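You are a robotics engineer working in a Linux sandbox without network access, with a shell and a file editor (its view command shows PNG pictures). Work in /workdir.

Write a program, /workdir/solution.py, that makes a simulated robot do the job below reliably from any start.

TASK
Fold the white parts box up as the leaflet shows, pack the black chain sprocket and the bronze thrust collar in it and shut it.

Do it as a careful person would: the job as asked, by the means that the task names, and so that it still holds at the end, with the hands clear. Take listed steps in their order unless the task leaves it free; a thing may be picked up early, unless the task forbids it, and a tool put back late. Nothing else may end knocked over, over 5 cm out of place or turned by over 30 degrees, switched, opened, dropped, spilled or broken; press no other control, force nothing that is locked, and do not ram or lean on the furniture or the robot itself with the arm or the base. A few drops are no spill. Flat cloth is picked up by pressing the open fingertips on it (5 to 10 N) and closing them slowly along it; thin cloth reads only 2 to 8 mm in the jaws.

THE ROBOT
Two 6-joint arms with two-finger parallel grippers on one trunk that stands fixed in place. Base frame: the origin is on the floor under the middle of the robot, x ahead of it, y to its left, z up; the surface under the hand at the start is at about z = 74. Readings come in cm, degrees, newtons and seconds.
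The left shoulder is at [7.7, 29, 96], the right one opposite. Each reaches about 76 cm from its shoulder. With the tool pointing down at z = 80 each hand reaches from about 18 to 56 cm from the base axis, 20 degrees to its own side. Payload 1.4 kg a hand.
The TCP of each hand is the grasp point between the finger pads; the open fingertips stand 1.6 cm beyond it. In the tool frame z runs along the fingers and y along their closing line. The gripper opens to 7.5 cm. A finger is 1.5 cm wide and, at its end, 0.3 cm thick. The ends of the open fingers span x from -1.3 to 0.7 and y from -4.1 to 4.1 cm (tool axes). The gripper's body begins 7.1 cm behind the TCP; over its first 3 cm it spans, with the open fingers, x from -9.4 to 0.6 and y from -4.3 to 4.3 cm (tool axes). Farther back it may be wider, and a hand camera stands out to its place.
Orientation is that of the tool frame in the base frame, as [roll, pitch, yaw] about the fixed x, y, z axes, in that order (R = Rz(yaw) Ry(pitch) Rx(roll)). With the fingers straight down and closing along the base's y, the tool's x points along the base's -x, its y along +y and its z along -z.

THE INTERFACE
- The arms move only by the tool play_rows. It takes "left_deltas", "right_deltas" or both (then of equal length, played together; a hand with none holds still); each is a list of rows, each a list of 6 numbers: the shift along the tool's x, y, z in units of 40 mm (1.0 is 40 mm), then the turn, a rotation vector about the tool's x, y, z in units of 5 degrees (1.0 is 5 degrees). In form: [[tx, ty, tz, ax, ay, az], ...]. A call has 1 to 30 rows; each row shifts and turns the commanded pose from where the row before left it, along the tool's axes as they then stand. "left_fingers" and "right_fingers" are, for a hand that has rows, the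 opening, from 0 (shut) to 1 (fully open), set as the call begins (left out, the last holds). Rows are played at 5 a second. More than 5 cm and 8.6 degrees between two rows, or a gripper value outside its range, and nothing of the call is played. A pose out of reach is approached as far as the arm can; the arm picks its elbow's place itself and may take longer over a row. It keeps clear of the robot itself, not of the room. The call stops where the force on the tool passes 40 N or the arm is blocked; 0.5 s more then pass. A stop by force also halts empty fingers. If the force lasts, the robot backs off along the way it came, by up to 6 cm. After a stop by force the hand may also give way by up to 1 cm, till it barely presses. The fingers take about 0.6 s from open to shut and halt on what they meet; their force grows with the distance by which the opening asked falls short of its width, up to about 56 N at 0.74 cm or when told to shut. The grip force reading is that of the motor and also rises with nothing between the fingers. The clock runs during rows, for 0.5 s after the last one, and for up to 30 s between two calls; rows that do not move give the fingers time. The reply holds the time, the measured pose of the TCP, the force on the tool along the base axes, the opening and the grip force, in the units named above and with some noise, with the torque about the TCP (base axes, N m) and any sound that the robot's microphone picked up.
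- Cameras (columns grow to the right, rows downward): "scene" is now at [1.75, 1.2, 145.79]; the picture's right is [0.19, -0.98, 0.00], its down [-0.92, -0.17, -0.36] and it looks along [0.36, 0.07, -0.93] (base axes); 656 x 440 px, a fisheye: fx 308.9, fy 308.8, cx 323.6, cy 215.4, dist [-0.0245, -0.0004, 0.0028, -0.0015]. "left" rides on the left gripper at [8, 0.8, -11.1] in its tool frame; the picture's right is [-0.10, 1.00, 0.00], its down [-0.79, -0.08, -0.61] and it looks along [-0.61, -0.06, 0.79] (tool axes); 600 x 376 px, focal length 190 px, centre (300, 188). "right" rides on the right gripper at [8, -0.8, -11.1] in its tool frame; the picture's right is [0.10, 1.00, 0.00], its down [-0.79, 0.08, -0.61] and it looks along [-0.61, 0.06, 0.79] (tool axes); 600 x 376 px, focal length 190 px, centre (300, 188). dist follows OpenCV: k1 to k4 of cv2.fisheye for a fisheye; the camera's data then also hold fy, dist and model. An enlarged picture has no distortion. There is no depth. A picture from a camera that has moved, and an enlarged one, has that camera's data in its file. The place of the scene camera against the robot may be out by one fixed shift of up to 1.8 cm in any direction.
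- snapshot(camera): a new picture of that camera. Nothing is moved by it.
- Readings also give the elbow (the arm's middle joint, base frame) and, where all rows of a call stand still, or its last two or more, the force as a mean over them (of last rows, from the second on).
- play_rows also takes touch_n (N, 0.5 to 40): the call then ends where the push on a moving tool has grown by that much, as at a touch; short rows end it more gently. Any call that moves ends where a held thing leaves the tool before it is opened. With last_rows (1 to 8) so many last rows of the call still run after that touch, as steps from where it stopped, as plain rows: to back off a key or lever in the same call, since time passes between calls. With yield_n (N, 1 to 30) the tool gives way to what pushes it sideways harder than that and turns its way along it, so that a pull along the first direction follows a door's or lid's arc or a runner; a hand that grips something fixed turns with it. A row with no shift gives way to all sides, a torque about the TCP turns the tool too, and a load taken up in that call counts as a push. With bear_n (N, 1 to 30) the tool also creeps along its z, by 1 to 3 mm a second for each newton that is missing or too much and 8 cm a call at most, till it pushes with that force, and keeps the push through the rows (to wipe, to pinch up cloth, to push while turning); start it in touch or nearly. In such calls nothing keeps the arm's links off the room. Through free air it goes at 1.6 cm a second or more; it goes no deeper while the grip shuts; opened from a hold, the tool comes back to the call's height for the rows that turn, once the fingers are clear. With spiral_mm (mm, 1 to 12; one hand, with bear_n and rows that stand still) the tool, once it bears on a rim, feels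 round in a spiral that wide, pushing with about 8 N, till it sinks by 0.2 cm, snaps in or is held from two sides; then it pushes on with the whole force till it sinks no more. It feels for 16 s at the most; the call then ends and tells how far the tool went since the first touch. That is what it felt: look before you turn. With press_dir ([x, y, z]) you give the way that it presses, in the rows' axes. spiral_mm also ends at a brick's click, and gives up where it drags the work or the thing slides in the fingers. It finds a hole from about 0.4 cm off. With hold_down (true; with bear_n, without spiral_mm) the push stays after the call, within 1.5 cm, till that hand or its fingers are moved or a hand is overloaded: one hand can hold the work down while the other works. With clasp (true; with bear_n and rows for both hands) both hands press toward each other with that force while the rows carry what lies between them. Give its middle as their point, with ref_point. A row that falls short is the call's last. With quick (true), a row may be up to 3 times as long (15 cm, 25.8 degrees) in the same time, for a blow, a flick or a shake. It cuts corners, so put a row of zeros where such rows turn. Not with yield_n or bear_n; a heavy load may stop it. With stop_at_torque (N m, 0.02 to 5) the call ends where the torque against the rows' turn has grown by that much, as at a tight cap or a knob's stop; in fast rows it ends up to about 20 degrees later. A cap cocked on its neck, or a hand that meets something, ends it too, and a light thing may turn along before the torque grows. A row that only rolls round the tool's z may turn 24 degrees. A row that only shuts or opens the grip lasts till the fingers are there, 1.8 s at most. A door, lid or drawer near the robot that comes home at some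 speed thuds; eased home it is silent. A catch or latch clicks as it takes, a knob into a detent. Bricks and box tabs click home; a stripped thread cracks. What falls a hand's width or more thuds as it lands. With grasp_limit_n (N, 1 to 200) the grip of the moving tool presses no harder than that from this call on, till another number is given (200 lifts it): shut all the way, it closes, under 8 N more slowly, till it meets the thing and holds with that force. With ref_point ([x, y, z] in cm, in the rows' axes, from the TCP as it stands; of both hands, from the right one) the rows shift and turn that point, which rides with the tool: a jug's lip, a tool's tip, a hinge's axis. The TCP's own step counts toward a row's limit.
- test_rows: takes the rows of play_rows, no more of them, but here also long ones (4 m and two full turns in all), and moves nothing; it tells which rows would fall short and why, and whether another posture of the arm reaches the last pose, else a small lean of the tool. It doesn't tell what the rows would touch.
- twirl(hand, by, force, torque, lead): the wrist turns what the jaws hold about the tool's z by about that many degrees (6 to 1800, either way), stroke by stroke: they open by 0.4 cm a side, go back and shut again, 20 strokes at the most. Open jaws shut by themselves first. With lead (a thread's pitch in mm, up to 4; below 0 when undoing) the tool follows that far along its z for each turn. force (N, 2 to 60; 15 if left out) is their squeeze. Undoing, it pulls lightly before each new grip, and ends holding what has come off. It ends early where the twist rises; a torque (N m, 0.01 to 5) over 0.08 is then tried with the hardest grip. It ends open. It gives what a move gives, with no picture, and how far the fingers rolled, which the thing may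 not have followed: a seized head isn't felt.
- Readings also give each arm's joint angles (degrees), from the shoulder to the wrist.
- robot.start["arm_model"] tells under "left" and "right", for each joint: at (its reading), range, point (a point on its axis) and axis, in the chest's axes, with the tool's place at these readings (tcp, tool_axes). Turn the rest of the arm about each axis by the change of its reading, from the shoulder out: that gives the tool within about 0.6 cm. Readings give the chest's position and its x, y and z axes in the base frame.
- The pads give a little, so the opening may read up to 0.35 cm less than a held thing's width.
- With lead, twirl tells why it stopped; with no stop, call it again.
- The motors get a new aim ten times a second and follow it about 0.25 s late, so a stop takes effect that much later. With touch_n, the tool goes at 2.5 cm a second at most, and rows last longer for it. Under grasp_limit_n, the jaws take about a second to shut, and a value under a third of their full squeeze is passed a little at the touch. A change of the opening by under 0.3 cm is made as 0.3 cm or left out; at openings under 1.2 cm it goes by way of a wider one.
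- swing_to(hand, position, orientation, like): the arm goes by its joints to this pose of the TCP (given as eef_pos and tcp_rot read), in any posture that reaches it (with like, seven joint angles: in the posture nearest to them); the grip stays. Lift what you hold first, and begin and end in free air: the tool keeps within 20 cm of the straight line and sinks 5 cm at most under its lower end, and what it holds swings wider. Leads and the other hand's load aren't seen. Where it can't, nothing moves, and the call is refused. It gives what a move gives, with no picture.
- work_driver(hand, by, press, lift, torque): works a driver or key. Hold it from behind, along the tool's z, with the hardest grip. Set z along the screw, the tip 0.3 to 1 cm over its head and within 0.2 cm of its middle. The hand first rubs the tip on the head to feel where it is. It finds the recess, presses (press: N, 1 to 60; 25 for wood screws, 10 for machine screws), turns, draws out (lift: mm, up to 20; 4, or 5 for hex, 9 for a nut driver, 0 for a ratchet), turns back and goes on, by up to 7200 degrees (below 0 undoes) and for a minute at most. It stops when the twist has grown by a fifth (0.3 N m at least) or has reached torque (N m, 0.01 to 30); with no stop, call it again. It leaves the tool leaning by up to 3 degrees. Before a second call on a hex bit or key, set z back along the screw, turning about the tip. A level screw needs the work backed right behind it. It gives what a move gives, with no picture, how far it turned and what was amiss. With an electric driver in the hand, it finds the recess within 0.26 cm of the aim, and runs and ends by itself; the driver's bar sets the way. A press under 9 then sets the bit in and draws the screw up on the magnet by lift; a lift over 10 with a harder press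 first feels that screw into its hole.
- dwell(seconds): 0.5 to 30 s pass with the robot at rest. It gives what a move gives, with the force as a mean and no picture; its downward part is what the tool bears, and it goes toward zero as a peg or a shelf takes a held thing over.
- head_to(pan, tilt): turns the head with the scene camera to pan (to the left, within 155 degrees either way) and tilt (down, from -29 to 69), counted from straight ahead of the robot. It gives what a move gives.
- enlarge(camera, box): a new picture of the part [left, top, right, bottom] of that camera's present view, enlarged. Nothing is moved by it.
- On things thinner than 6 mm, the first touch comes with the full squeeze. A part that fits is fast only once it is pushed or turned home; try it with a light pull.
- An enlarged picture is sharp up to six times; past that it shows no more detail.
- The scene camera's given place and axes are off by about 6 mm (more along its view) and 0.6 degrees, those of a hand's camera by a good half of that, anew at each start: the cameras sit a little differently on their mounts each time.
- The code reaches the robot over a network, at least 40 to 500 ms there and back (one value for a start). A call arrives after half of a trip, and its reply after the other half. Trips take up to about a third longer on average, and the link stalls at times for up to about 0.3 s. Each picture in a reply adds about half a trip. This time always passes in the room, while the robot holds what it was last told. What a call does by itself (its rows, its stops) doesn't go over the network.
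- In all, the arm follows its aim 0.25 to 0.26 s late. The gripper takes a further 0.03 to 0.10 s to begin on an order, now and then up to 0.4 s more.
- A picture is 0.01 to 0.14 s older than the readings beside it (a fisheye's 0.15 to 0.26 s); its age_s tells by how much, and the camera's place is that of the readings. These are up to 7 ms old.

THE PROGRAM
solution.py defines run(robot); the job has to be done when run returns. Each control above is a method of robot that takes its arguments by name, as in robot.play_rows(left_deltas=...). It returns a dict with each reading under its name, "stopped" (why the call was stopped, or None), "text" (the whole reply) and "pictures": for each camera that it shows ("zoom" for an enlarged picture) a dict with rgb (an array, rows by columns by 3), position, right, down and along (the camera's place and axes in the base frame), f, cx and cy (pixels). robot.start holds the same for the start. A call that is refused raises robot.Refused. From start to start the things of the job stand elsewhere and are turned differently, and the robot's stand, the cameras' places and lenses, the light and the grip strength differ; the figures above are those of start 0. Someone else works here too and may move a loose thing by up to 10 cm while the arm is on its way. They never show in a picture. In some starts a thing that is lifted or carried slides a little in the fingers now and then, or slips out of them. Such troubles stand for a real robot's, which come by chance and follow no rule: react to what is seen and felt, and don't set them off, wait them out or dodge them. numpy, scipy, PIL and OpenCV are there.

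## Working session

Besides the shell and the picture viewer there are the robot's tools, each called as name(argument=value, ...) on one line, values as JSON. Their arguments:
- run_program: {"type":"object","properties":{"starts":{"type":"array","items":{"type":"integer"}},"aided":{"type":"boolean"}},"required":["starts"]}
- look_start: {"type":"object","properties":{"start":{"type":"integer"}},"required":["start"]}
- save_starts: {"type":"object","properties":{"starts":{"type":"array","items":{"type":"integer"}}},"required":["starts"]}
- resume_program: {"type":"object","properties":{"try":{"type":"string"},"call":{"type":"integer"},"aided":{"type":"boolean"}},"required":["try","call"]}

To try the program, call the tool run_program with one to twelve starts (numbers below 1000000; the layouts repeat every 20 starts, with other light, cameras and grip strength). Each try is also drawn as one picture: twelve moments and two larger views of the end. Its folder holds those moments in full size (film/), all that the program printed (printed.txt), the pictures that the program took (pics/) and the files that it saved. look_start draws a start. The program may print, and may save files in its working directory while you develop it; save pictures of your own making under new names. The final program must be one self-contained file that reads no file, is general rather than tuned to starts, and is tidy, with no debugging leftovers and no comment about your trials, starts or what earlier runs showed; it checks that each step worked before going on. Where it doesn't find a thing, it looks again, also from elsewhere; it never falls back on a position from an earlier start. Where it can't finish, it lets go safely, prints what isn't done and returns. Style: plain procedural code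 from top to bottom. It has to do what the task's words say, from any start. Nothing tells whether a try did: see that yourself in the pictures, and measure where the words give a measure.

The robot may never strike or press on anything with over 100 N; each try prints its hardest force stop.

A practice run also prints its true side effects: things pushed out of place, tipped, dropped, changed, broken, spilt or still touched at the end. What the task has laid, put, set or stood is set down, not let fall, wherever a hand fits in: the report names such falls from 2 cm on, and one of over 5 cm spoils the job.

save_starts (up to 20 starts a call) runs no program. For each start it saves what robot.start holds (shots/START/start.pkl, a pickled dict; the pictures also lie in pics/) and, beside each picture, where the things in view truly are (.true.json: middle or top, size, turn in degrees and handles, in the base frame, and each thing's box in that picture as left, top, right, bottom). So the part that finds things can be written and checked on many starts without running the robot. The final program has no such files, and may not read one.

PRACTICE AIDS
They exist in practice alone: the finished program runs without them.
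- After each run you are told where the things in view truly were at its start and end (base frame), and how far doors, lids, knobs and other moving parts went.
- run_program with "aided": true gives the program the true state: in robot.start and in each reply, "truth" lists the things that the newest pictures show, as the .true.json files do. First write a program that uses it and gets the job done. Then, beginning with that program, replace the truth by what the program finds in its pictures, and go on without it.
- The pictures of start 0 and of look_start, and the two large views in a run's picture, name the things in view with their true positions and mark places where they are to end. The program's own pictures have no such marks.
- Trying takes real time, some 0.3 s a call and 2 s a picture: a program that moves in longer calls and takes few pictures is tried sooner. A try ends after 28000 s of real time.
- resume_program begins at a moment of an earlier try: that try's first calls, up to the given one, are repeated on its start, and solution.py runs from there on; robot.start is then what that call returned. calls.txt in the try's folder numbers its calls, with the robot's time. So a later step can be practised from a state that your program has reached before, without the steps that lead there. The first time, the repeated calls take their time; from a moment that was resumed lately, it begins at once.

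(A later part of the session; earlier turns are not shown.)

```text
truly, at the end (base frame, cm): white parts box middle [39.0, 14.9, 74.1], turned 6.0 degrees; black chain sprocket middle [38.6, -32.8, 74.8], turned -79.0 degrees; white parts box inside top [39.0, 15.1, 74.3], turned 6.0 degrees; bronze thrust collar middle [61.5, -8.5, 74.8], turned -108.0 degrees; white parts box left lid wing middle [27.5, 34.4, 74.1], turned to 0.0 degrees (shut 90.0, open 0.0); white parts box lid middle [36.8, 35.1, 74.1], turned to 0.0 degrees (shut 90.0, open 0.0); white parts box lid flap middle [35.7, 44.5, 74.1], turned to 0.0 degrees (shut 90.0, open 0.0); white parts box left back ear middle [27.6, 23.9, 74.1], turned to 0.0 degrees (shut 90.0, open 0.0); white parts box back wall middle [37.9, 25.3, 74.1], turned to -0.0 degrees (shut 90.0, open 0.0); white parts box right lid wing middle [46.0, 36.5, 74.1], turned to 0.0 degrees (shut 90.0, open 0.0); white parts box left side middle [28.7, 13.7, 74.1], turned to -0.0 degrees (shut 90.0, open 0.0); white parts box right back ear middle [48.2, 26.3, 74.1], turned to 0.0 degrees (shut 90.0, open 0.0); white parts box right side middle [49.4, 16.1, 74.1], turned to -0.0 degrees (shut 90.0, open 0.0); white parts box left front ear middle [29.8, 3.6, 74.1], turned to -0.0 degrees (shut 90.0, open 0.0); white parts box front wall middle [40.2, 4.5, 74.1], turned to -0.0 degrees (shut 90.0, open 0.0)
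truly, parts that move: white parts box inner wall turns from 90 (shut) to 0 (open) degrees: -0 at the start, -0 to -0 on the way, -0 at the end; white parts box left front ear turns from 90 (shut) to 0 (open) degrees: -0 at the start, -0 to -0 on the way, -0 at the end; white parts box left side turns from 90 (shut) to 0 (open) degrees: -0 at the start, -0 to -0 on the way, -0 at the end; white parts box wall top turns from 90 (shut) to 0 (open) degrees: -0 at the start, -0 to -0 on the way, -0 at the end; white parts box left back ear turns from 90 (shut) to 0 (open) degrees: 0 at the start, 0 to 0 on the way, 0 at the end; white parts box front wall turns from 90 (shut) to 0 (open) degrees: -0 at the start, -0 to -0 on the way, -0 at the end; white parts box back wall turns from 90 (shut) to 0 (open) degrees: -0 at the start, -0 to -0 on the way, -0 at the end; white parts box left lid wing turns from 90 (shut) to 0 (open) degrees: 0 at the start, 0 to 0 on the way, 0 at the end
a part is out of reach; trying again
a part is out of reach; trying again
a part is out of reach; trying again
a part is out of reach; trying again
a part is out of reach; trying again
FAILED a part is out of reach
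96 #77 end  B[39.0, 14.9, 74.1],6,0
real 122

start 22: the program ran to its end; ended at 604 s after 335 calls; force stops 2, the hardest at 40 N; side effects: none; picture: runs/076_start22/film.png
truly, at the start (base frame, cm): white parts box middle [40.1, 18.2, 74.1], turned 12.0 degrees; black chain sprocket middle [61.0, -10.1, 74.8], turned -148.0 degrees; white parts box inside top [40.0, 18.3, 74.3], turned 12.0 degrees; bronze thrust collar middle [41.4, -17.6, 74.8], turned 171.0 degrees; white parts box lid flap middle [33.9, 47.3, 74.1], turned to 0.0 degrees (shut 90.0, open 0.0); white parts box left lid wing middle [26.7, 36.4, 74.1], turned to 0.0 degrees (shut 90.0, open 0.0); white parts box lid middle [35.9, 38.1, 74.1], turned to 0.0 degrees (shut 90.0, open 0.0); white parts box right lid wing middle [44.9, 40.3, 74.1], turned to 0.0 degrees (shut 90.0, open 0.0); white parts box left front ear middle [32.0, 6.0, 74.1], turned to -0.0 degrees (shut 90.0, open 0.0); white parts box inner wall middle [43.5, 2.0, 74.1], turned to -0.0 degrees (shut 90.0, open 0.0); white parts box left back ear middle [27.8, 26.1, 74.1], turned to 0.0 degrees (shut 90.0, open 0.0); white parts box back wall middle [37.9, 28.4, 74.1], turned to -0.0 degrees (shut 90.0, open 0.0); white parts box wall top middle [42.9, 4.9, 74.1], turned to -0.0 degrees (shut 90.0, open 0.0); white parts box front wall middle [42.2, 8.0, 74.1], turned to -0.0 degrees (shut 90.0, open 0.0); white parts box right back ear middle [48.1, 30.4, 74.1], turned to 0.0 degrees (shut 90.0, open 0.0); white parts box left side middle [29.9, 16.0, 74.1], turned to -0.0 degrees (shut 90.0, open 0.0)
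truly, at the end (base frame, cm): white parts box middle [34.8, 3.0, 74.2], turned -3.0 degrees; black chain sprocket middle [50.4, -26.3, 74.8], turned -165.0 degrees; white parts box inside top [34.8, 3.1, 74.3], turned -3.0 degrees; bronze thrust collar middle [39.9, -31.9, 74.8], turned 147.0 degrees; white parts box lid flap middle [36.1, 32.7, 74.2], turned to 0.0 degrees (shut 90.0, open 0.0); white parts box left lid wing middle [26.4, 24.0, 74.2], turned to 0.3 degrees (shut 90.0, open 0.0); white parts box lid middle [35.7, 23.3, 74.1], turned to 0.1 degrees (shut 90.0, open 0.0); white parts box right lid wing middle [45.0, 23.2, 74.2], turned to 0.1 degrees (shut 90.0, open 0.0); white parts box left back ear middle [29.6, 10.8, 77.6], turned to 85.2 degrees (shut 90.0, open 0.0); white parts box inner wall middle [34.1, -13.4, 75.2], turned to 22.2 degrees (shut 90.0, open 0.0); white parts box back wall middle [35.3, 13.4, 74.2], turned to -0.1 degrees (shut 90.0, open 0.0); white parts box right back ear middle [40.4, 10.3, 77.3], turned to 85.7 degrees (shut 90.0, open 0.0); white parts box wall top middle [34.2, -10.5, 74.2], turned to 0.4 degrees (shut 90.0, open 0.0); white parts box left front ear middle [29.0, -4.3, 77.6], turned to 85.6 degrees (shut 90.0, open 0.0); white parts box front wall middle [34.4, -7.4, 74.1], turned to 0.0 degrees (shut 90.0, open 0.0); white parts box left side middle [26.5, 3.3, 76.8], turned to 74.9 degrees (shut 90.0, open 0.0)
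truly, parts that move: white parts box lid flap turns from 90 (shut) to 0 (open) degrees: 0 at the start, 0 to 0 on the way, 0 at the end; white parts box left lid wing turns from 90 (shut) to 0 (open) degrees: 0 at the start, 0 to 0.4 on the way, 0.3 at the end; white parts box lid turns from 90 (shut) to 0 (open) degrees: 0 at the start, -0.1 to 3.5 on the way, 0.1 at the end; white parts box right lid wing turns from 90 (shut) to 0 (open) degrees: 0 at the start, 0 to 0.1 on the way, 0.1 at the end; white parts box left front ear turns from 90 (shut) to 0 (open) degrees: -0 at the start, -0 to 146.7 on the way, 85.6 at the end; white parts box inner wall turns from 90 (shut) to 0 (open) degrees: -0 at the start, -0 to 46.4 on the way, 22.2 at the end; white parts box left back ear turns from 90 (shut) to 0 (open) degrees: 0 at the start, 0 to 145.9 on the way, 85.2 at the end; white parts box back wall turns from 90 (shut) to 0 (open) degrees: -0 at the start, -3.7 to 0.3 on the way, -0.1 at the end
the left hand stopped short: stopped in row 9 (left hand): the force on the tool passed its limit at 40 N (the readings are from after the stop); the commanded pose is now the measured one; trying again
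the box isn't seen; trying again
the box isn't seen; trying again
the box isn't seen; trying again
the box isn't seen; trying again
the box isn't seen; trying again
FAILED the box isn't seen
604 #335 end inner=22 s-=75 e--=86 e-+=85 e++=86 B[34.8, 3.0, 74.2],-3,0
real 777

start 25: the program ran to its end; ended at 1348 s after 638 calls; force stops 1, the hardest at 40 N; side effects: none; picture: runs/076_start25/film.png
truly, at the start (base frame, cm): white parts box middle [38.7, 28.9, 74.1], turned 0.0 degrees; black chain sprocket middle [41.0, 1.5, 74.8], turned -163.0 degrees; white parts box inside top [38.7, 29.0, 74.3], turned 0.0 degrees; bronze thrust collar middle [30.7, -0.3, 74.8], turned 179.0 degrees; white parts box left side middle [28.3, 28.9, 74.1], turned to -0.0 degrees (shut 90.0, open 0.0); white parts box left back ear middle [28.3, 39.1, 74.1], turned to 0.0 degrees (shut 90.0, open 0.0); white parts box back wall middle [38.7, 39.3, 74.1], turned to -0.0 degrees (shut 90.0, open 0.0); white parts box left front ear middle [28.3, 18.6, 74.1], turned to -0.0 degrees (shut 90.0, open 0.0); white parts box left lid wing middle [29.4, 49.5, 74.1], turned to 0.0 degrees (shut 90.0, open 0.0); white parts box front wall middle [38.7, 18.4, 74.1], turned to -0.0 degrees (shut 90.0, open 0.0); white parts box lid middle [38.7, 49.2, 74.1], turned to 0.0 degrees (shut 90.0, open 0.0); white parts box wall top middle [38.6, 15.3, 74.1], turned to -0.0 degrees (shut 90.0, open 0.0); white parts box right side middle [49.1, 28.8, 74.1], turned to -0.0 degrees (shut 90.0, open 0.0); white parts box right back ear middle [49.1, 39.1, 74.1], turned to 0.0 degrees (shut 90.0, open 0.0); white parts box inner wall middle [38.6, 12.3, 74.1], turned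 to -0.0 degrees (shut 90.0, open 0.0); white parts box right front ear middle [49.1, 18.6, 74.1], turned to -0.0 degrees (shut 90.0, open 0.0)
truly, at the end (base frame, cm): white parts box middle [41.3, -4.0, 74.1], turned -30.0 degrees; black chain sprocket middle [38.4, -3.5, 75.1], turned -155.0 degrees; white parts box inside top [41.4, -3.8, 74.3], turned -30.0 degrees; bronze thrust collar middle [42.0, -8.2, 75.1], turned -173.0 degrees; white parts box wall top middle [37.6, -10.4, 79.7], turned to 88.4 degrees (shut 90.0, open 0.0); white parts box front wall middle [37.4, -10.6, 76.9], turned to 89.5 degrees (shut 90.0, open 0.0); white parts box inner wall middle [37.8, -10.0, 77.0], turned to 90.9 degrees (shut 90.0, open 0.0); white parts box left lid wing middle [38.6, 5.8, 85.2], turned to 89.8 degrees (shut 90.0, open 0.0); white parts box lid middle [45.9, 4.0, 85.4], turned to 52.8 degrees (shut 90.0, open 0.0); white parts box lid flap middle [44.0, 0.6, 93.2], turned to 51.3 degrees (shut 90.0, open 0.0); white parts box right side middle [47.9, -7.8, 76.9], turned to 89.2 degrees (shut 90.0, open 0.0); white parts box left back ear middle [40.9, 4.8, 76.9], turned to 87.0 degrees (shut 90.0, open 0.0); white parts box left side middle [34.6, -0.2, 76.9], turned to 89.6 degrees (shut 90.0, open 0.0); box leaflet middle [69.4, 34.4, 87.3], turned -91.0 degrees; white parts box right lid wing middle [51.0, -1.4, 85.2], turned to 91.0 degrees (shut 90.0, open 0.0)
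truly, parts that move: white parts box left side turns from 90 (shut) to 0 (open) degrees: -0 at the start, -0 to 133 on the way, 89.6 at the end; white parts box left back ear turns from 90 (shut) to 0 (open) degrees: 0 at the start, 0 to 145.5 on the way, 87 at the end; white parts box back wall turns from 90 (shut) to 0 (open) degrees: -0 at the start, -5.2 to 90.5 on the way, 51.9 at the end; white parts box left front ear turns from 90 (shut) to 0 (open) degrees: -0 at the start, -0 to 146.3 on the way, 89.6 at the end; white parts box left lid wing turns from 90 (shut) to 0 (open) degrees: 0 at the start, 0 to 159.1 on the way, 89.8 at the end; white parts box front wall turns from 90 (shut) to 0 (open) degrees: -0 at the start, -0.1 to 90.5 on the way, 89.5 at the end; white parts box lid turns from 90 (shut) to 0 (open) degrees: 0 at the start, -0.3 to 88.3 on the way, 52.8 at the end; white parts box wall top turns from 90 (shut) to 0 (open) degrees: -0 at the start, -0.3 to 90 on the way, 88.4 at the end
the lid isn't seen; trying again
the lid isn't seen; trying again
the box isn't seen; trying again
the lid isn't seen; trying again
the box isn't seen; trying again
FAILED the lid isn't seen
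1348 #638 end front=90 top=88 inner=91 lid=53 flap=51 s-=90 w-=90 e-+=87 s+=89 w+=91 B[41.3, -4.0, 74.1],-30,0
real 1775

start 27: the program ran to its end; ended at 1270 s after 559 calls; force stops 3, the hardest at 40 N; side effects: none; picture: runs/076_start27/film.png
truly, at the start (base frame, cm): white parts box middle [43.4, 20.4, 74.1], turned 14.0 degrees; black chain sprocket middle [38.4, -17.7, 74.8], turned -134.0 degrees; white parts box inside top [43.4, 20.6, 74.3], turned 14.0 degrees; bronze thrust collar middle [50.3, -17.9, 74.8], turned -113.0 degrees; white parts box left side middle [33.3, 18.0, 74.1], turned to -0.0 degrees (shut 90.0, open 0.0); white parts box left front ear middle [35.7, 8.0, 74.1], turned to -0.0 degrees (shut 90.0, open 0.0); white parts box left back ear middle [30.9, 28.0, 74.1], turned to 0.0 degrees (shut 90.0, open 0.0); white parts box inner wall middle [47.3, 4.3, 74.1], turned to -0.0 degrees (shut 90.0, open 0.0); white parts box front wall middle [45.9, 10.3, 74.1], turned to -0.0 degrees (shut 90.0, open 0.0); white parts box wall top middle [46.6, 7.3, 74.1], turned to -0.0 degrees (shut 90.0, open 0.0); white parts box back wall middle [40.9, 30.6, 74.1], turned to -0.0 degrees (shut 90.0, open 0.0); white parts box left lid wing middle [29.5, 38.3, 74.1], turned to 0.0 degrees (shut 90.0, open 0.0); white parts box right side middle [53.5, 22.9, 74.1], turned to -0.0 degrees (shut 90.0, open 0.0); white parts box right front ear middle [55.9, 12.9, 74.1], turned to -0.0 degrees (shut 90.0, open 0.0); white parts box lid middle [38.6, 40.2, 74.1], turned to 0.0 degrees (shut 90.0, open 0.0); white parts box right back ear middle [51.1, 32.9, 74.1], turned to 0.0 degrees (shut 90.0, open 0.0)
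truly, at the end (base frame, cm): white parts box middle [34.3, 2.7, 74.1], turned -12.0 degrees; black chain sprocket middle [32.0, 2.5, 75.1], turned -77.0 degrees; white parts box inside top [34.3, 2.9, 74.3], turned -12.0 degrees; bronze thrust collar middle [36.9, -1.2, 75.1], turned -96.0 degrees; white parts box left back ear middle [31.1, 10.8, 76.9], turned to 89.8 degrees (shut 90.0, open 0.0); white parts box back wall middle [35.8, 10.3, 76.9], turned to 87.8 degrees (shut 90.0, open 0.0); white parts box right back ear middle [40.4, 8.9, 76.9], turned to 89.7 degrees (shut 90.0, open 0.0); white parts box wall top middle [32.8, -4.5, 79.7], turned to 81.7 degrees (shut 90.0, open 0.0); white parts box left lid wing middle [27.3, 4.6, 77.3], turned to 90.4 degrees (shut 90.0, open 0.0); white parts box left side middle [26.8, 4.2, 76.9], turned to 89.6 degrees (shut 90.0, open 0.0); white parts box lid middle [34.4, 3.4, 79.4], turned to 94.1 degrees (shut 90.0, open 0.0); white parts box front wall middle [32.7, -4.8, 76.9], turned to 89.5 degrees (shut 90.0, open 0.0); white parts box inner wall middle [32.9, -4.1, 77.0], turned to 97.5 degrees (shut 90.0, open 0.0); white parts box lid flap middle [33.0, -3.7, 76.9], turned to 85.7 degrees (shut 90.0, open 0.0); white parts box right lid wing middle [41.3, 1.7, 77.3], turned to 92.6 degrees (shut 90.0, open 0.0); white parts box right side middle [41.8, 1.2, 76.9], turned to 89.6 degrees (shut 90.0, open 0.0)
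truly, parts that move: white parts box left side turns from 90 (shut) to 0 (open) degrees: -0 at the start, -0 to 130.4 on the way, 89.6 at the end; white parts box left front ear turns from 90 (shut) to 0 (open) degrees: -0 at the start, -0 to 147 on the way, 89.6 at the end; white parts box left back ear turns from 90 (shut) to 0 (open) degrees: 0 at the start, 0 to 146.7 on the way, 89.8 at the end; white parts box inner wall turns from 90 (shut) to 0 (open) degrees: -0 at the start, -0 to 122.8 on the way, 97.5 at the end; white parts box front wall turns from 90 (shut) to 0 (open) degrees: -0 at the start, -0.1 to 90.5 on the way, 89.5 at the end; white parts box wall top turns from 90 (shut) to 0 (open) degrees: -0 at the start, -0.3 to 82 on the way, 81.7 at the end; white parts box back wall turns from 90 (shut) to 0 (open) degrees: -0 at the start, -3.5 to 90.5 on the way, 87.8 at the end; white parts box left lid wing turns from 90 (shut) to 0 (open) degrees: 0 at the start, 0 to 154.6 on the way, 90.4 at the end
the left hand stopped short: stopped in row 9 (left hand): the force on the tool passed its limit at 40 N (the readings are from after the stop); the commanded pose is now the measured one; trying again
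1269 #559 end front=90 top=82 inner=98 back=88 lid=94 flap=86 s-=90 w-=90 e-+=90 s+=90 w+=93 e++=90 B[34.3, 2.7, 74.1],-12,0
real 1573

start 29: the program ran to its end; ended at 173 s after 107 calls; force stops 0; side effects: none; picture: runs/076_start29/film.png
truly, at the start (base frame, cm): white parts box middle [32.4, 17.6, 74.1], turned 30.0 degrees; black chain sprocket middle [61.4, -4.3, 74.8], turned 59.0 degrees; white parts box inside top [32.4, 17.7, 74.3], turned 30.0 degrees; bronze thrust collar middle [49.8, -3.9, 74.8], turned 116.0 degrees; white parts box right side middle [41.4, 22.8, 74.1], turned to -0.0 degrees (shut 90.0, open 0.0); white parts box back wall middle [27.2, 26.5, 74.1], turned to -0.0 degrees (shut 90.0, open 0.0); white parts box front wall middle [37.7, 8.6, 74.1], turned to -0.0 degrees (shut 90.0, open 0.0); white parts box right back ear middle [36.2, 31.7, 74.1], turned to 0.0 degrees (shut 90.0, open 0.0); white parts box right front ear middle [46.6, 14.0, 74.1], turned to -0.0 degrees (shut 90.0, open 0.0); white parts box left side middle [23.5, 12.3, 74.1], turned to -0.0 degrees (shut 90.0, open 0.0); white parts box wall top middle [39.3, 5.9, 74.1], turned to -0.0 degrees (shut 90.0, open 0.0); white parts box left back ear middle [18.3, 21.1, 74.1], turned to 0.0 degrees (shut 90.0, open 0.0); white parts box inner wall middle [40.8, 3.3, 74.1], turned to -0.0 degrees (shut 90.0, open 0.0); white parts box left front ear middle [28.7, 3.4, 74.1], turned to -0.0 degrees (shut 90.0, open 0.0); white parts box lid middle [22.2, 35.1, 74.1], turned to -0.0 degrees (shut 90.0, open 0.0); white parts box right lid wing middle [30.0, 40.1, 74.1], turned to 0.0 degrees (shut 90.0, open 0.0)
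truly, at the end (base frame, cm): white parts box middle [32.4, 17.6, 74.1], turned 30.0 degrees; black chain sprocket middle [63.0, -4.0, 74.8], turned 61.0 degrees; white parts box inside top [32.4, 17.7, 74.3], turned 30.0 degrees; bronze thrust collar middle [36.0, -28.3, 74.8], turned 87.0 degrees; white parts box right lid wing middle [30.0, 40.1, 74.1], turned to 0.0 degrees (shut 90.0, open 0.0); white parts box lid middle [22.2, 35.1, 74.1], turned to -0.0 degrees (shut 90.0, open 0.0); white parts box back wall middle [27.2, 26.5, 74.1], turned to -0.0 degrees (shut 90.0, open 0.0); white parts box right back ear middle [36.2, 31.7, 74.1], turned to 0.0 degrees (shut 90.0, open 0.0); white parts box lid flap middle [17.4, 43.2, 74.1], turned to 0.0 degrees (shut 90.0, open 0.0); white parts box left lid wing middle [14.0, 30.6, 74.1], turned to 0.0 degrees (shut 90.0, open 0.0); white parts box left back ear middle [18.3, 21.1, 74.1], turned to 0.0 degrees (shut 90.0, open 0.0); white parts box right side middle [41.4, 22.8, 74.1], turned to -0.0 degrees (shut 90.0, open 0.0); white parts box left side middle [23.5, 12.3, 74.1], turned to -0.0 degrees (shut 90.0, open 0.0); white parts box right front ear middle [46.6, 14.0, 74.1], turned to -0.0 degrees (shut 90.0, open 0.0); white parts box front wall middle [37.7, 8.6, 74.1], turned to -0.0 degrees (shut 90.0, open 0.0); white parts box wall top middle [39.3, 5.9, 74.1], turned to -0.0 degrees (shut 90.0, open 0.0)
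truly, parts that move: white parts box right side turns from 90 (shut) to 0 (open) degrees: -0 at the start, -0 to -0 on the way, -0 at the end; white parts box back wall turns from 90 (shut) to 0 (open) degrees: -0 at the start, -0 to -0 on the way, -0 at the end; white parts box front wall turns from 90 (shut) to 0 (open) degrees: -0 at the start, -0 to -0 on the way, -0 at the end; white parts box right back ear turns from 90 (shut) to 0 (open) degrees: 0 at the start, 0 to 0 on the way, 0 at the end; white parts box right front ear turns from 90 (shut) to 0 (open) degrees: -0 at the start, -0 to -0 on the way, -0 at the end; white parts box left side turns from 90 (shut) to 0 (open) degrees: -0 at the start, -0 to -0 on the way, -0 at the end; white parts box wall top turns from 90 (shut) to 0 (open) degrees: -0 at the start, -0 to -0 on the way, -0 at the end; white parts box left back ear turns from 90 (shut) to 0 (open) degrees: 0 at the start, 0 to 0 on the way, 0 at the end
the part isn't in the fingers; trying again
a part isn't where it was; trying again
a pose is out of the right arm's reach; trying again
a pose is out of the right arm's reach; trying again
a part isn't where it was; trying again
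FAILED a part isn't where it was
173 #107 end  B[32.4, 17.6, 74.1],30,0
real 176

start 30: the program ran to its end; ended at 1669 s after 895 calls; force stops 2, the hardest at 40 N; side effects: none; picture: runs/076_start30/film.png
truly, at the start (base frame, cm): white parts box middle [40.4, 20.8, 74.1], turned 7.0 degrees; black chain sprocket middle [46.7, -24.2, 74.8], turned 79.0 degrees; white parts box inside top [40.4, 21.0, 74.3], turned 7.0 degrees; bronze thrust collar middle [60.4, -11.3, 74.8], turned -62.0 degrees; white parts box left side middle [30.1, 19.5, 74.1], turned to -0.0 degrees (shut 90.0, open 0.0); white parts box left back ear middle [28.8, 29.7, 74.1], turned to 0.0 degrees (shut 90.0, open 0.0); white parts box back wall middle [39.1, 31.2, 74.1], turned to -0.0 degrees (shut 90.0, open 0.0); white parts box left front ear middle [31.4, 9.3, 74.1], turned to -0.0 degrees (shut 90.0, open 0.0); white parts box front wall middle [41.7, 10.5, 74.1], turned to -0.0 degrees (shut 90.0, open 0.0); white parts box wall top middle [42.1, 7.4, 74.1], turned to -0.0 degrees (shut 90.0, open 0.0); white parts box right side middle [50.8, 22.1, 74.1], turned to -0.0 degrees (shut 90.0, open 0.0); white parts box inner wall middle [42.5, 4.4, 74.1], turned to -0.0 degrees (shut 90.0, open 0.0); white parts box right back ear middle [49.5, 32.3, 74.1], turned to 0.0 degrees (shut 90.0, open 0.0); white parts box left lid wing middle [28.6, 40.1, 74.1], turned to 0.0 degrees (shut 90.0, open 0.0); white parts box lid middle [37.9, 41.0, 74.1], turned to 0.0 degrees (shut 90.0, open 0.0); white parts box right front ear middle [52.0, 11.9, 74.1], turned to -0.0 degrees (shut 90.0, open 0.0)
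truly, at the end (base frame, cm): white parts box middle [35.5, -10.1, 74.1], turned -40.0 degrees; black chain sprocket middle [32.2, -9.2, 75.1], turned 78.0 degrees; white parts box inside top [35.6, -10.0, 74.3], turned -40.0 degrees; bronze thrust collar middle [35.2, -15.0, 75.1], turned -28.0 degrees; white parts box wall top middle [30.7, -15.7, 79.7], turned to 89.1 degrees (shut 90.0, open 0.0); white parts box front wall middle [30.5, -16.0, 76.9], turned to 89.5 degrees (shut 90.0, open 0.0); white parts box inner wall middle [31.0, -15.4, 76.9], turned to 90.1 degrees (shut 90.0, open 0.0); white parts box lid flap middle [39.0, -5.9, 93.2], turned to 54.4 degrees (shut 90.0, open 0.0); white parts box right side middle [41.3, -15.1, 76.9], turned to 89.2 degrees (shut 90.0, open 0.0); white parts box right lid wing middle [45.5, -9.1, 85.2], turned to 94.4 degrees (shut 90.0, open 0.0); white parts box left side middle [29.6, -5.1, 76.9], turned to 89.2 degrees (shut 90.0, open 0.0); white parts box lid middle [41.5, -2.9, 85.4], turned to 52.2 degrees (shut 90.0, open 0.0); white parts box left lid wing middle [34.5, 0.2, 85.2], turned to 86.8 degrees (shut 90.0, open 0.0); white parts box right back ear middle [43.9, -7.4, 76.9], turned to 86.8 degrees (shut 90.0, open 0.0); white parts box left back ear middle [36.7, -1.3, 76.9], turned to 86.7 degrees (shut 90.0, open 0.0); white parts box back wall middle [41.5, -2.9, 76.3], turned to 51.6 degrees (shut 90.0, open 0.0)
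truly, parts that move: white parts box left side turns from 90 (shut) to 0 (open) degrees: -0 at the start, -0 to 132.9 on the way, 89.2 at the end; white parts box left back ear turns from 90 (shut) to 0 (open) degrees: 0 at the start, 0 to 144.2 on the way, 86.7 at the end; white parts box back wall turns from 90 (shut) to 0 (open) degrees: -0 at the start, -3.2 to 90.5 on the way, 51.6 at the end; white parts box left front ear turns from 90 (shut) to 0 (open) degrees: -0 at the start, -0 to 146.3 on the way, 89.6 at the end; white parts box front wall turns from 90 (shut) to 0 (open) degrees: -0 at the start, -0.1 to 90.6 on the way, 89.5 at the end; white parts box wall top turns from 90 (shut) to 0 (open) degrees: -0 at the start, -0.4 to 91.1 on the way, 89.1 at the end; white parts box right side turns from 90 (shut) to 0 (open) degrees: -0 at the start, -0 to 133.8 on the way, 89.2 at the end; white parts box inner wall turns from 90 (shut) to 0 (open) degrees: -0 at the start, -0 to 122.6 on the way, 90.1 at the end
the left hand stopped short: stopped in row 9 (left hand): the arm was blocked (hand on something outside); the commanded pose is now the measured one; trying again
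the box isn't seen; trying again
the box isn't seen; trying again
the box isn't seen; trying again
the ('wing', 1) won't stay up; trying again
the flap doesn't go in; trying again
the lid isn't seen; trying again
the lid isn't seen; trying again
the lid isn't seen; trying again
the lid isn't seen; trying again
FAILED the lid isn't seen
1668 #895 end front=90 top=89 inner=90 back=52 lid=52 flap=54 s-=89 w-=87 e-+=87 s+=89 w+=94 e++=87 B[35.5, -10.1, 74.1],-40,0
real 2229

start 33: the program ran to its end; ended at 880 s after 430 calls; force stops 0; side effects: order box front is still touched; order box inner is still touched; picture: runs/076_start33/film.png
truly, at the start (base frame, cm): white parts box middle [39.6, 19.6, 74.1], turned -4.0 degrees; black chain sprocket middle [48.2, -5.5, 74.8], turned -56.0 degrees; white parts box inside top [39.7, 19.8, 74.3], turned -4.0 degrees; bronze thrust collar middle [44.9, -15.3, 74.8], turned 146.0 degrees; white parts box left back ear middle [30.0, 30.6, 74.1], turned to 0.0 degrees (shut 90.0, open 0.0); white parts box left side middle [29.3, 20.3, 74.1], turned to -0.0 degrees (shut 90.0, open 0.0); white parts box back wall middle [40.4, 30.0, 74.1], turned to -0.0 degrees (shut 90.0, open 0.0); white parts box left lid wing middle [31.8, 40.8, 74.1], turned to 0.0 degrees (shut 90.0, open 0.0); white parts box lid middle [41.1, 39.9, 74.1], turned to 0.0 degrees (shut 90.0, open 0.0); white parts box left front ear middle [28.6, 10.1, 74.1], turned to -0.0 degrees (shut 90.0, open 0.0); white parts box right back ear middle [50.7, 29.1, 74.1], turned to 0.0 degrees (shut 90.0, open 0.0); white parts box front wall middle [38.9, 9.2, 74.1], turned to -0.0 degrees (shut 90.0, open 0.0); white parts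 box right side middle [50.0, 18.9, 74.1], turned to -0.0 degrees (shut 90.0, open 0.0); white parts box inner wall middle [38.5, 3.1, 74.1], turned to -0.0 degrees (shut 90.0, open 0.0); white parts box wall top middle [38.7, 6.1, 74.1], turned to -0.0 degrees (shut 90.0, open 0.0); white parts box right lid wing middle [50.4, 39.5, 74.1], turned to 0.0 degrees (shut 90.0, open 0.0)
truly, at the end (base frame, cm): white parts box middle [31.0, -33.8, 89.7], turned -20.0 degrees; black chain sprocket middle [51.8, -26.4, 74.8], turned -84.0 degrees; white parts box inside top [31.1, -33.6, 89.7], turned -20.0 degrees; white parts box inner wall middle [29.8, -36.8, 99.4], turned to 59.0 degrees (shut 90.0, open 0.0); white parts box left front ear middle [24.6, -36.0, 96.8], turned to 82.0 degrees (shut 90.0, open 0.0); white parts box wall top middle [28.8, -39.4, 100.1], turned to 50.9 degrees (shut 90.0, open 0.0); white parts box front wall middle [28.8, -39.6, 97.1], turned to 50.7 degrees (shut 90.0, open 0.0); white parts box right front ear middle [36.1, -38.7, 96.5], turned to 109.3 degrees (shut 90.0, open 0.0); white parts box left side middle [24.0, -29.4, 91.8], turned to 81.6 degrees (shut 90.0, open 0.0); white parts box right side middle [39.9, -35.5, 91.7], turned to 61.3 degrees (shut 90.0, open 0.0); white parts box left back ear middle [29.0, -24.1, 87.2], turned to 73.0 degrees (shut 90.0, open 0.0); white parts box right back ear middle [40.1, -27.9, 87.8], turned to 75.0 degrees (shut 90.0, open 0.0); white parts box back wall middle [34.0, -25.8, 83.7], turned to 8.3 degrees (shut 90.0, open 0.0); white parts box lid middle [37.1, -17.6, 79.2], turned to 3.2 degrees (shut 90.0, open 0.0); white parts box left lid wing middle [28.4, -14.1, 79.1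], turned to 0.0 degrees (shut 90.0, open 0.0); white parts box right lid wing middle [45.9, -20.5, 79.2], turned to 0.2 degrees (shut 90.0, open 0.0)
truly, parts that move: white parts box left back ear turns from 90 (shut) to 0 (open) degrees: 0 at the start, 0 to 146.9 on the way, 73 at the end; white parts box left side turns from 90 (shut) to 0 (open) degrees: -0 at the start, -0 to 129.9 on the way, 81.6 at the end; white parts box back wall turns from 90 (shut) to 0 (open) degrees: -0 at the start, -4.3 to 19.2 on the way, 8.3 at the end; white parts box left lid wing turns from 90 (shut) to 0 (open) degrees: 0 at the start, 0 to 0 on the way, 0 at the end; white parts box lid turns from 90 (shut) to 0 (open) degrees: 0 at the start, -0.5 to 5 on the way, 3.2 at the end; white parts box left front ear turns from 90 (shut) to 0 (open) degrees: -0 at the start, -0 to 145.9 on the way, 82 at the end; white parts box right back ear turns from 90 (shut) to 0 (open) degrees: 0 at the start, -1.4 to 146.8 on the way, 75 at the end; white parts box front wall turns from 90 (shut) to 0 (open) degrees: -0 at the start, -0.1 to 90.6 on the way, 50.7 at the end
the right hand stopped short: out of reach; trying again
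the right hand stopped short: stopped in row 5 (right hand): the arm was blocked (hand on something outside); the commanded pose is now the measured one; trying again
the box isn't seen; trying again
the box isn't seen; trying again
the box isn't seen; trying again
FAILED the tabs haven't clicked
880 #430 end front=51 top=51 inner=59 back=8 lid=3 s-=82 e--=82 e-+=73 s+=61 e+-=109 e++=75 B[31.0, -33.8, 89.7],-20,37
real 1136

start 35: the program ran to its end; ended at 752 s after 324 calls; force stops 0; side effects: none; picture: runs/076_start35/film.png
truly, at the start (base frame, cm): white parts box middle [31.9, 14.1, 74.1], turned 25.0 degrees; black chain sprocket middle [29.7, -11.8, 74.8], turned -180.0 degrees; white parts box inside top [31.8, 14.2, 74.3], turned 25.0 degrees; bronze thrust collar middle [47.4, -9.5, 74.8], turned 122.0 degrees; white parts box right side middle [41.4, 18.4, 74.1], turned to -0.0 degrees (shut 90.0, open 0.0); white parts box back wall middle [27.6, 23.5, 74.1], turned to -0.0 degrees (shut 90.0, open 0.0); white parts box right back ear middle [37.1, 27.7, 74.1], turned to 0.0 degrees (shut 90.0, open 0.0); white parts box front wall middle [36.2, 4.6, 74.1], turned to -0.0 degrees (shut 90.0, open 0.0); white parts box right front ear middle [45.6, 9.1, 74.1], turned to -0.0 degrees (shut 90.0, open 0.0); white parts box left side middle [22.4, 9.7, 74.1], turned to -0.0 degrees (shut 90.0, open 0.0); white parts box wall top middle [37.5, 1.8, 74.1], turned to -0.0 degrees (shut 90.0, open 0.0); white parts box left back ear middle [18.2, 19.1, 74.1], turned to 0.0 degrees (shut 90.0, open 0.0); white parts box lid middle [23.4, 32.5, 74.1], turned to -0.0 degrees (shut 90.0, open 0.0); white parts box right lid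 wing middle [31.8, 36.7, 74.1], turned to 0.0 degrees (shut 90.0, open 0.0); white parts box inner wall middle [38.8, -1.0, 74.1], turned to -0.0 degrees (shut 90.0, open 0.0); white parts box left front ear middle [26.7, 0.4, 74.1], turned to -0.0 degrees (shut 90.0, open 0.0)
truly, at the end (base frame, cm): white parts box middle [33.6, 9.3, 74.2], turned 5.0 degrees; black chain sprocket middle [29.0, -31.7, 74.8], turned 137.0 degrees; white parts box inside top [33.6, 9.4, 74.3], turned 5.0 degrees; bronze thrust collar middle [50.2, -24.7, 74.8], turned 102.0 degrees; white parts box lid flap middle [31.2, 38.9, 74.2], turned to 0.0 degrees (shut 90.0, open 0.0); white parts box lid middle [32.0, 29.5, 74.1], turned to 0.1 degrees (shut 90.0, open 0.0); white parts box left lid wing middle [22.7, 29.1, 74.2], turned to 0.1 degrees (shut 90.0, open 0.0); white parts box right lid wing middle [41.2, 30.6, 74.2], turned to 0.6 degrees (shut 90.0, open 0.0); white parts box left back ear middle [27.5, 16.3, 77.5], turned to 86.0 degrees (shut 90.0, open 0.0); white parts box back wall middle [32.8, 19.7, 74.2], turned to -0.1 degrees (shut 90.0, open 0.0); white parts box right back ear middle [38.2, 17.1, 77.4], turned to 87.0 degrees (shut 90.0, open 0.0); white parts box left side middle [25.3, 8.6, 76.8], turned to 75.8 degrees (shut 90.0, open 0.0); white parts box right side middle [41.7, 9.9, 76.9], turned to 80.3 degrees (shut 90.0, open 0.0); white parts box inner wall middle [34.9, -7.0, 75.2], turned to 22.4 degrees (shut 90.0, open 0.0); white parts box wall top middle [34.7, -4.2, 74.2], turned to 0.2 degrees (shut 90.0, open 0.0); white parts box left front ear middle [28.7, 1.3, 77.5], turned to 85.8 degrees (shut 90.0, open 0.0)
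truly, parts that move: white parts box right side turns from 90 (shut) to 0 (open) degrees: -0 at the start, -0 to 135.9 on the way, 80.3 at the end; white parts box back wall turns from 90 (shut) to 0 (open) degrees: -0 at the start, -2.4 to 0.4 on the way, -0.1 at the end; white parts box right back ear turns from 90 (shut) to 0 (open) degrees: 0 at the start, -2.8 to 146.5 on the way, 87 at the end; white parts box front wall turns from 90 (shut) to 0 (open) degrees: -0 at the start, -0.3 to 1.1 on the way, 0 at the end; white parts box right front ear turns from 90 (shut) to 0 (open) degrees: -0 at the start, -2.8 to 147.1 on the way, 86.3 at the end; white parts box left side turns from 90 (shut) to 0 (open) degrees: -0 at the start, -0 to 129.6 on the way, 75.8 at the end; white parts box wall top turns from 90 (shut) to 0 (open) degrees: -0 at the start, -0.4 to 5 on the way, 0.2 at the end; white parts box left back ear turns from 90 (shut) to 0 (open) degrees: 0 at the start, -0.2 to 146.6 on the way, 86 at the end
the box isn't seen; trying again
the box isn't seen; trying again
the box isn't seen; trying again
the box isn't seen; trying again
the box isn't seen; trying again
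FAILED the box isn't seen
751 #324 end inner=22 s-=76 e--=86 e-+=86 s+=80 e++=87 B[33.6, 9.3, 74.2],5,0
real 861
```

```bash
cd /workdir; ls runs/076_start19; for s in 19 11 18 28 20 22 25 27 29 30 33 35; do echo "== $s: $(grep -h 'CHECKPOINT' runs/076_start$s/trace.txt | awk '{printf "%s:%s(%s) ", $5,$3,$2}')"; done
```

```text
calls.txt
ck_0.pkl
ck_1.pkl
ck_10.pkl
ck_11.pkl
ck_12.pkl
ck_13.pkl
ck_2.pkl
ck_3.pkl
ck_4.pkl
ck_5.pkl
ck_6.pkl
ck_7.pkl
ck_8.pkl
ck_9.pkl
film
film.png
log.pkl
pics
printed.txt
scenes.pkl
solution.py
trace.txt
== 19: 0:#64(118) 1:#88(168) 2:#167(324) 3:#216(431) 4:#243(499) 5:#260(546) 6:#279(598) 7:#296(646) 8:#330(717) 9:#375(814) 10:#418(908) 11:#442(965) 12:#442(965) 13:#490(1051) 
== 11: 0:#85(155) 1:#109(209) 2:#165(334) 3:#217(446) 4:#248(526) 5:#265(574) 6:#284(628) 7:#311(692) 8:#347(768) 9:#385(857) 10:#541(1158) 11:#566(1216) 12:#566(1216) 13:#616(1310) 14:#672(1446) 
== 18: 0:#62(102) 1:#85(147) 2:#133(239) 3:#315(551) 4:#333(600) 5:#350(647) 6:#369(694) 7:#397(764) 8:#441(851) 9:#497(966) 10:#553(1081) 11:#597(1164) 12:#597(1164) 13:#655(1260) 
== 28: 0:#83(161) 1:#116(233) 2:#165(341) 3:#216(453) 4:#235(506) 5:#264(585) 6:#283(642) 7:#300(693) 8:#340(783) 9:#378(876) 10:#433(1008) 11:#457(1067) 12:#457(1067) 
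== 20: 
== 22: 0:#63(98) 1:#97(156) 2:#153(260) 3:#202(348) 4:#229(410) 5:#246(453) 6:#265(500) 7:#282(543) 
== 25: 0:#66(117) 1:#81(150) 2:#145(274) 3:#188(367) 4:#216(432) 5:#233(477) 6:#252(529) 7:#269(576) 8:#309(656) 9:#357(763) 10:#404(871) 11:#428(925) 12:#428(925) 13:#486(1023) 
== 27: 0:#63(124) 1:#87(177) 2:#153(322) 3:#222(469) 4:#250(543) 5:#267(592) 6:#286(647) 7:#303(697) 8:#337(771) 9:#375(860) 10:#428(984) 11:#453(1045) 12:#453(1045) 13:#502(1139) 14:#550(1253) 
== 29: 
== 30: 0:#63(95) 1:#78(126) 2:#153(257) 3:#188(326) 4:#206(368) 5:#235(436) 6:#254(482) 7:#271(525) 8:#346(635) 9:#556(1031) 10:#600(1116) 11:#624(1164) 12:#624(1164) 13:#673(1240) 
== 33: 0:#63(99) 1:#78(130) 2:#117(207) 3:#152(279) 4:#180(344) 5:#197(386) 6:#224(447) 7:#253(519) 
== 35: 0:#63(126) 1:#97(201) 2:#134(291) 3:#175(388) 4:#203(461) 5:#220(511) 6:#239(567) 7:#271(662) 
```

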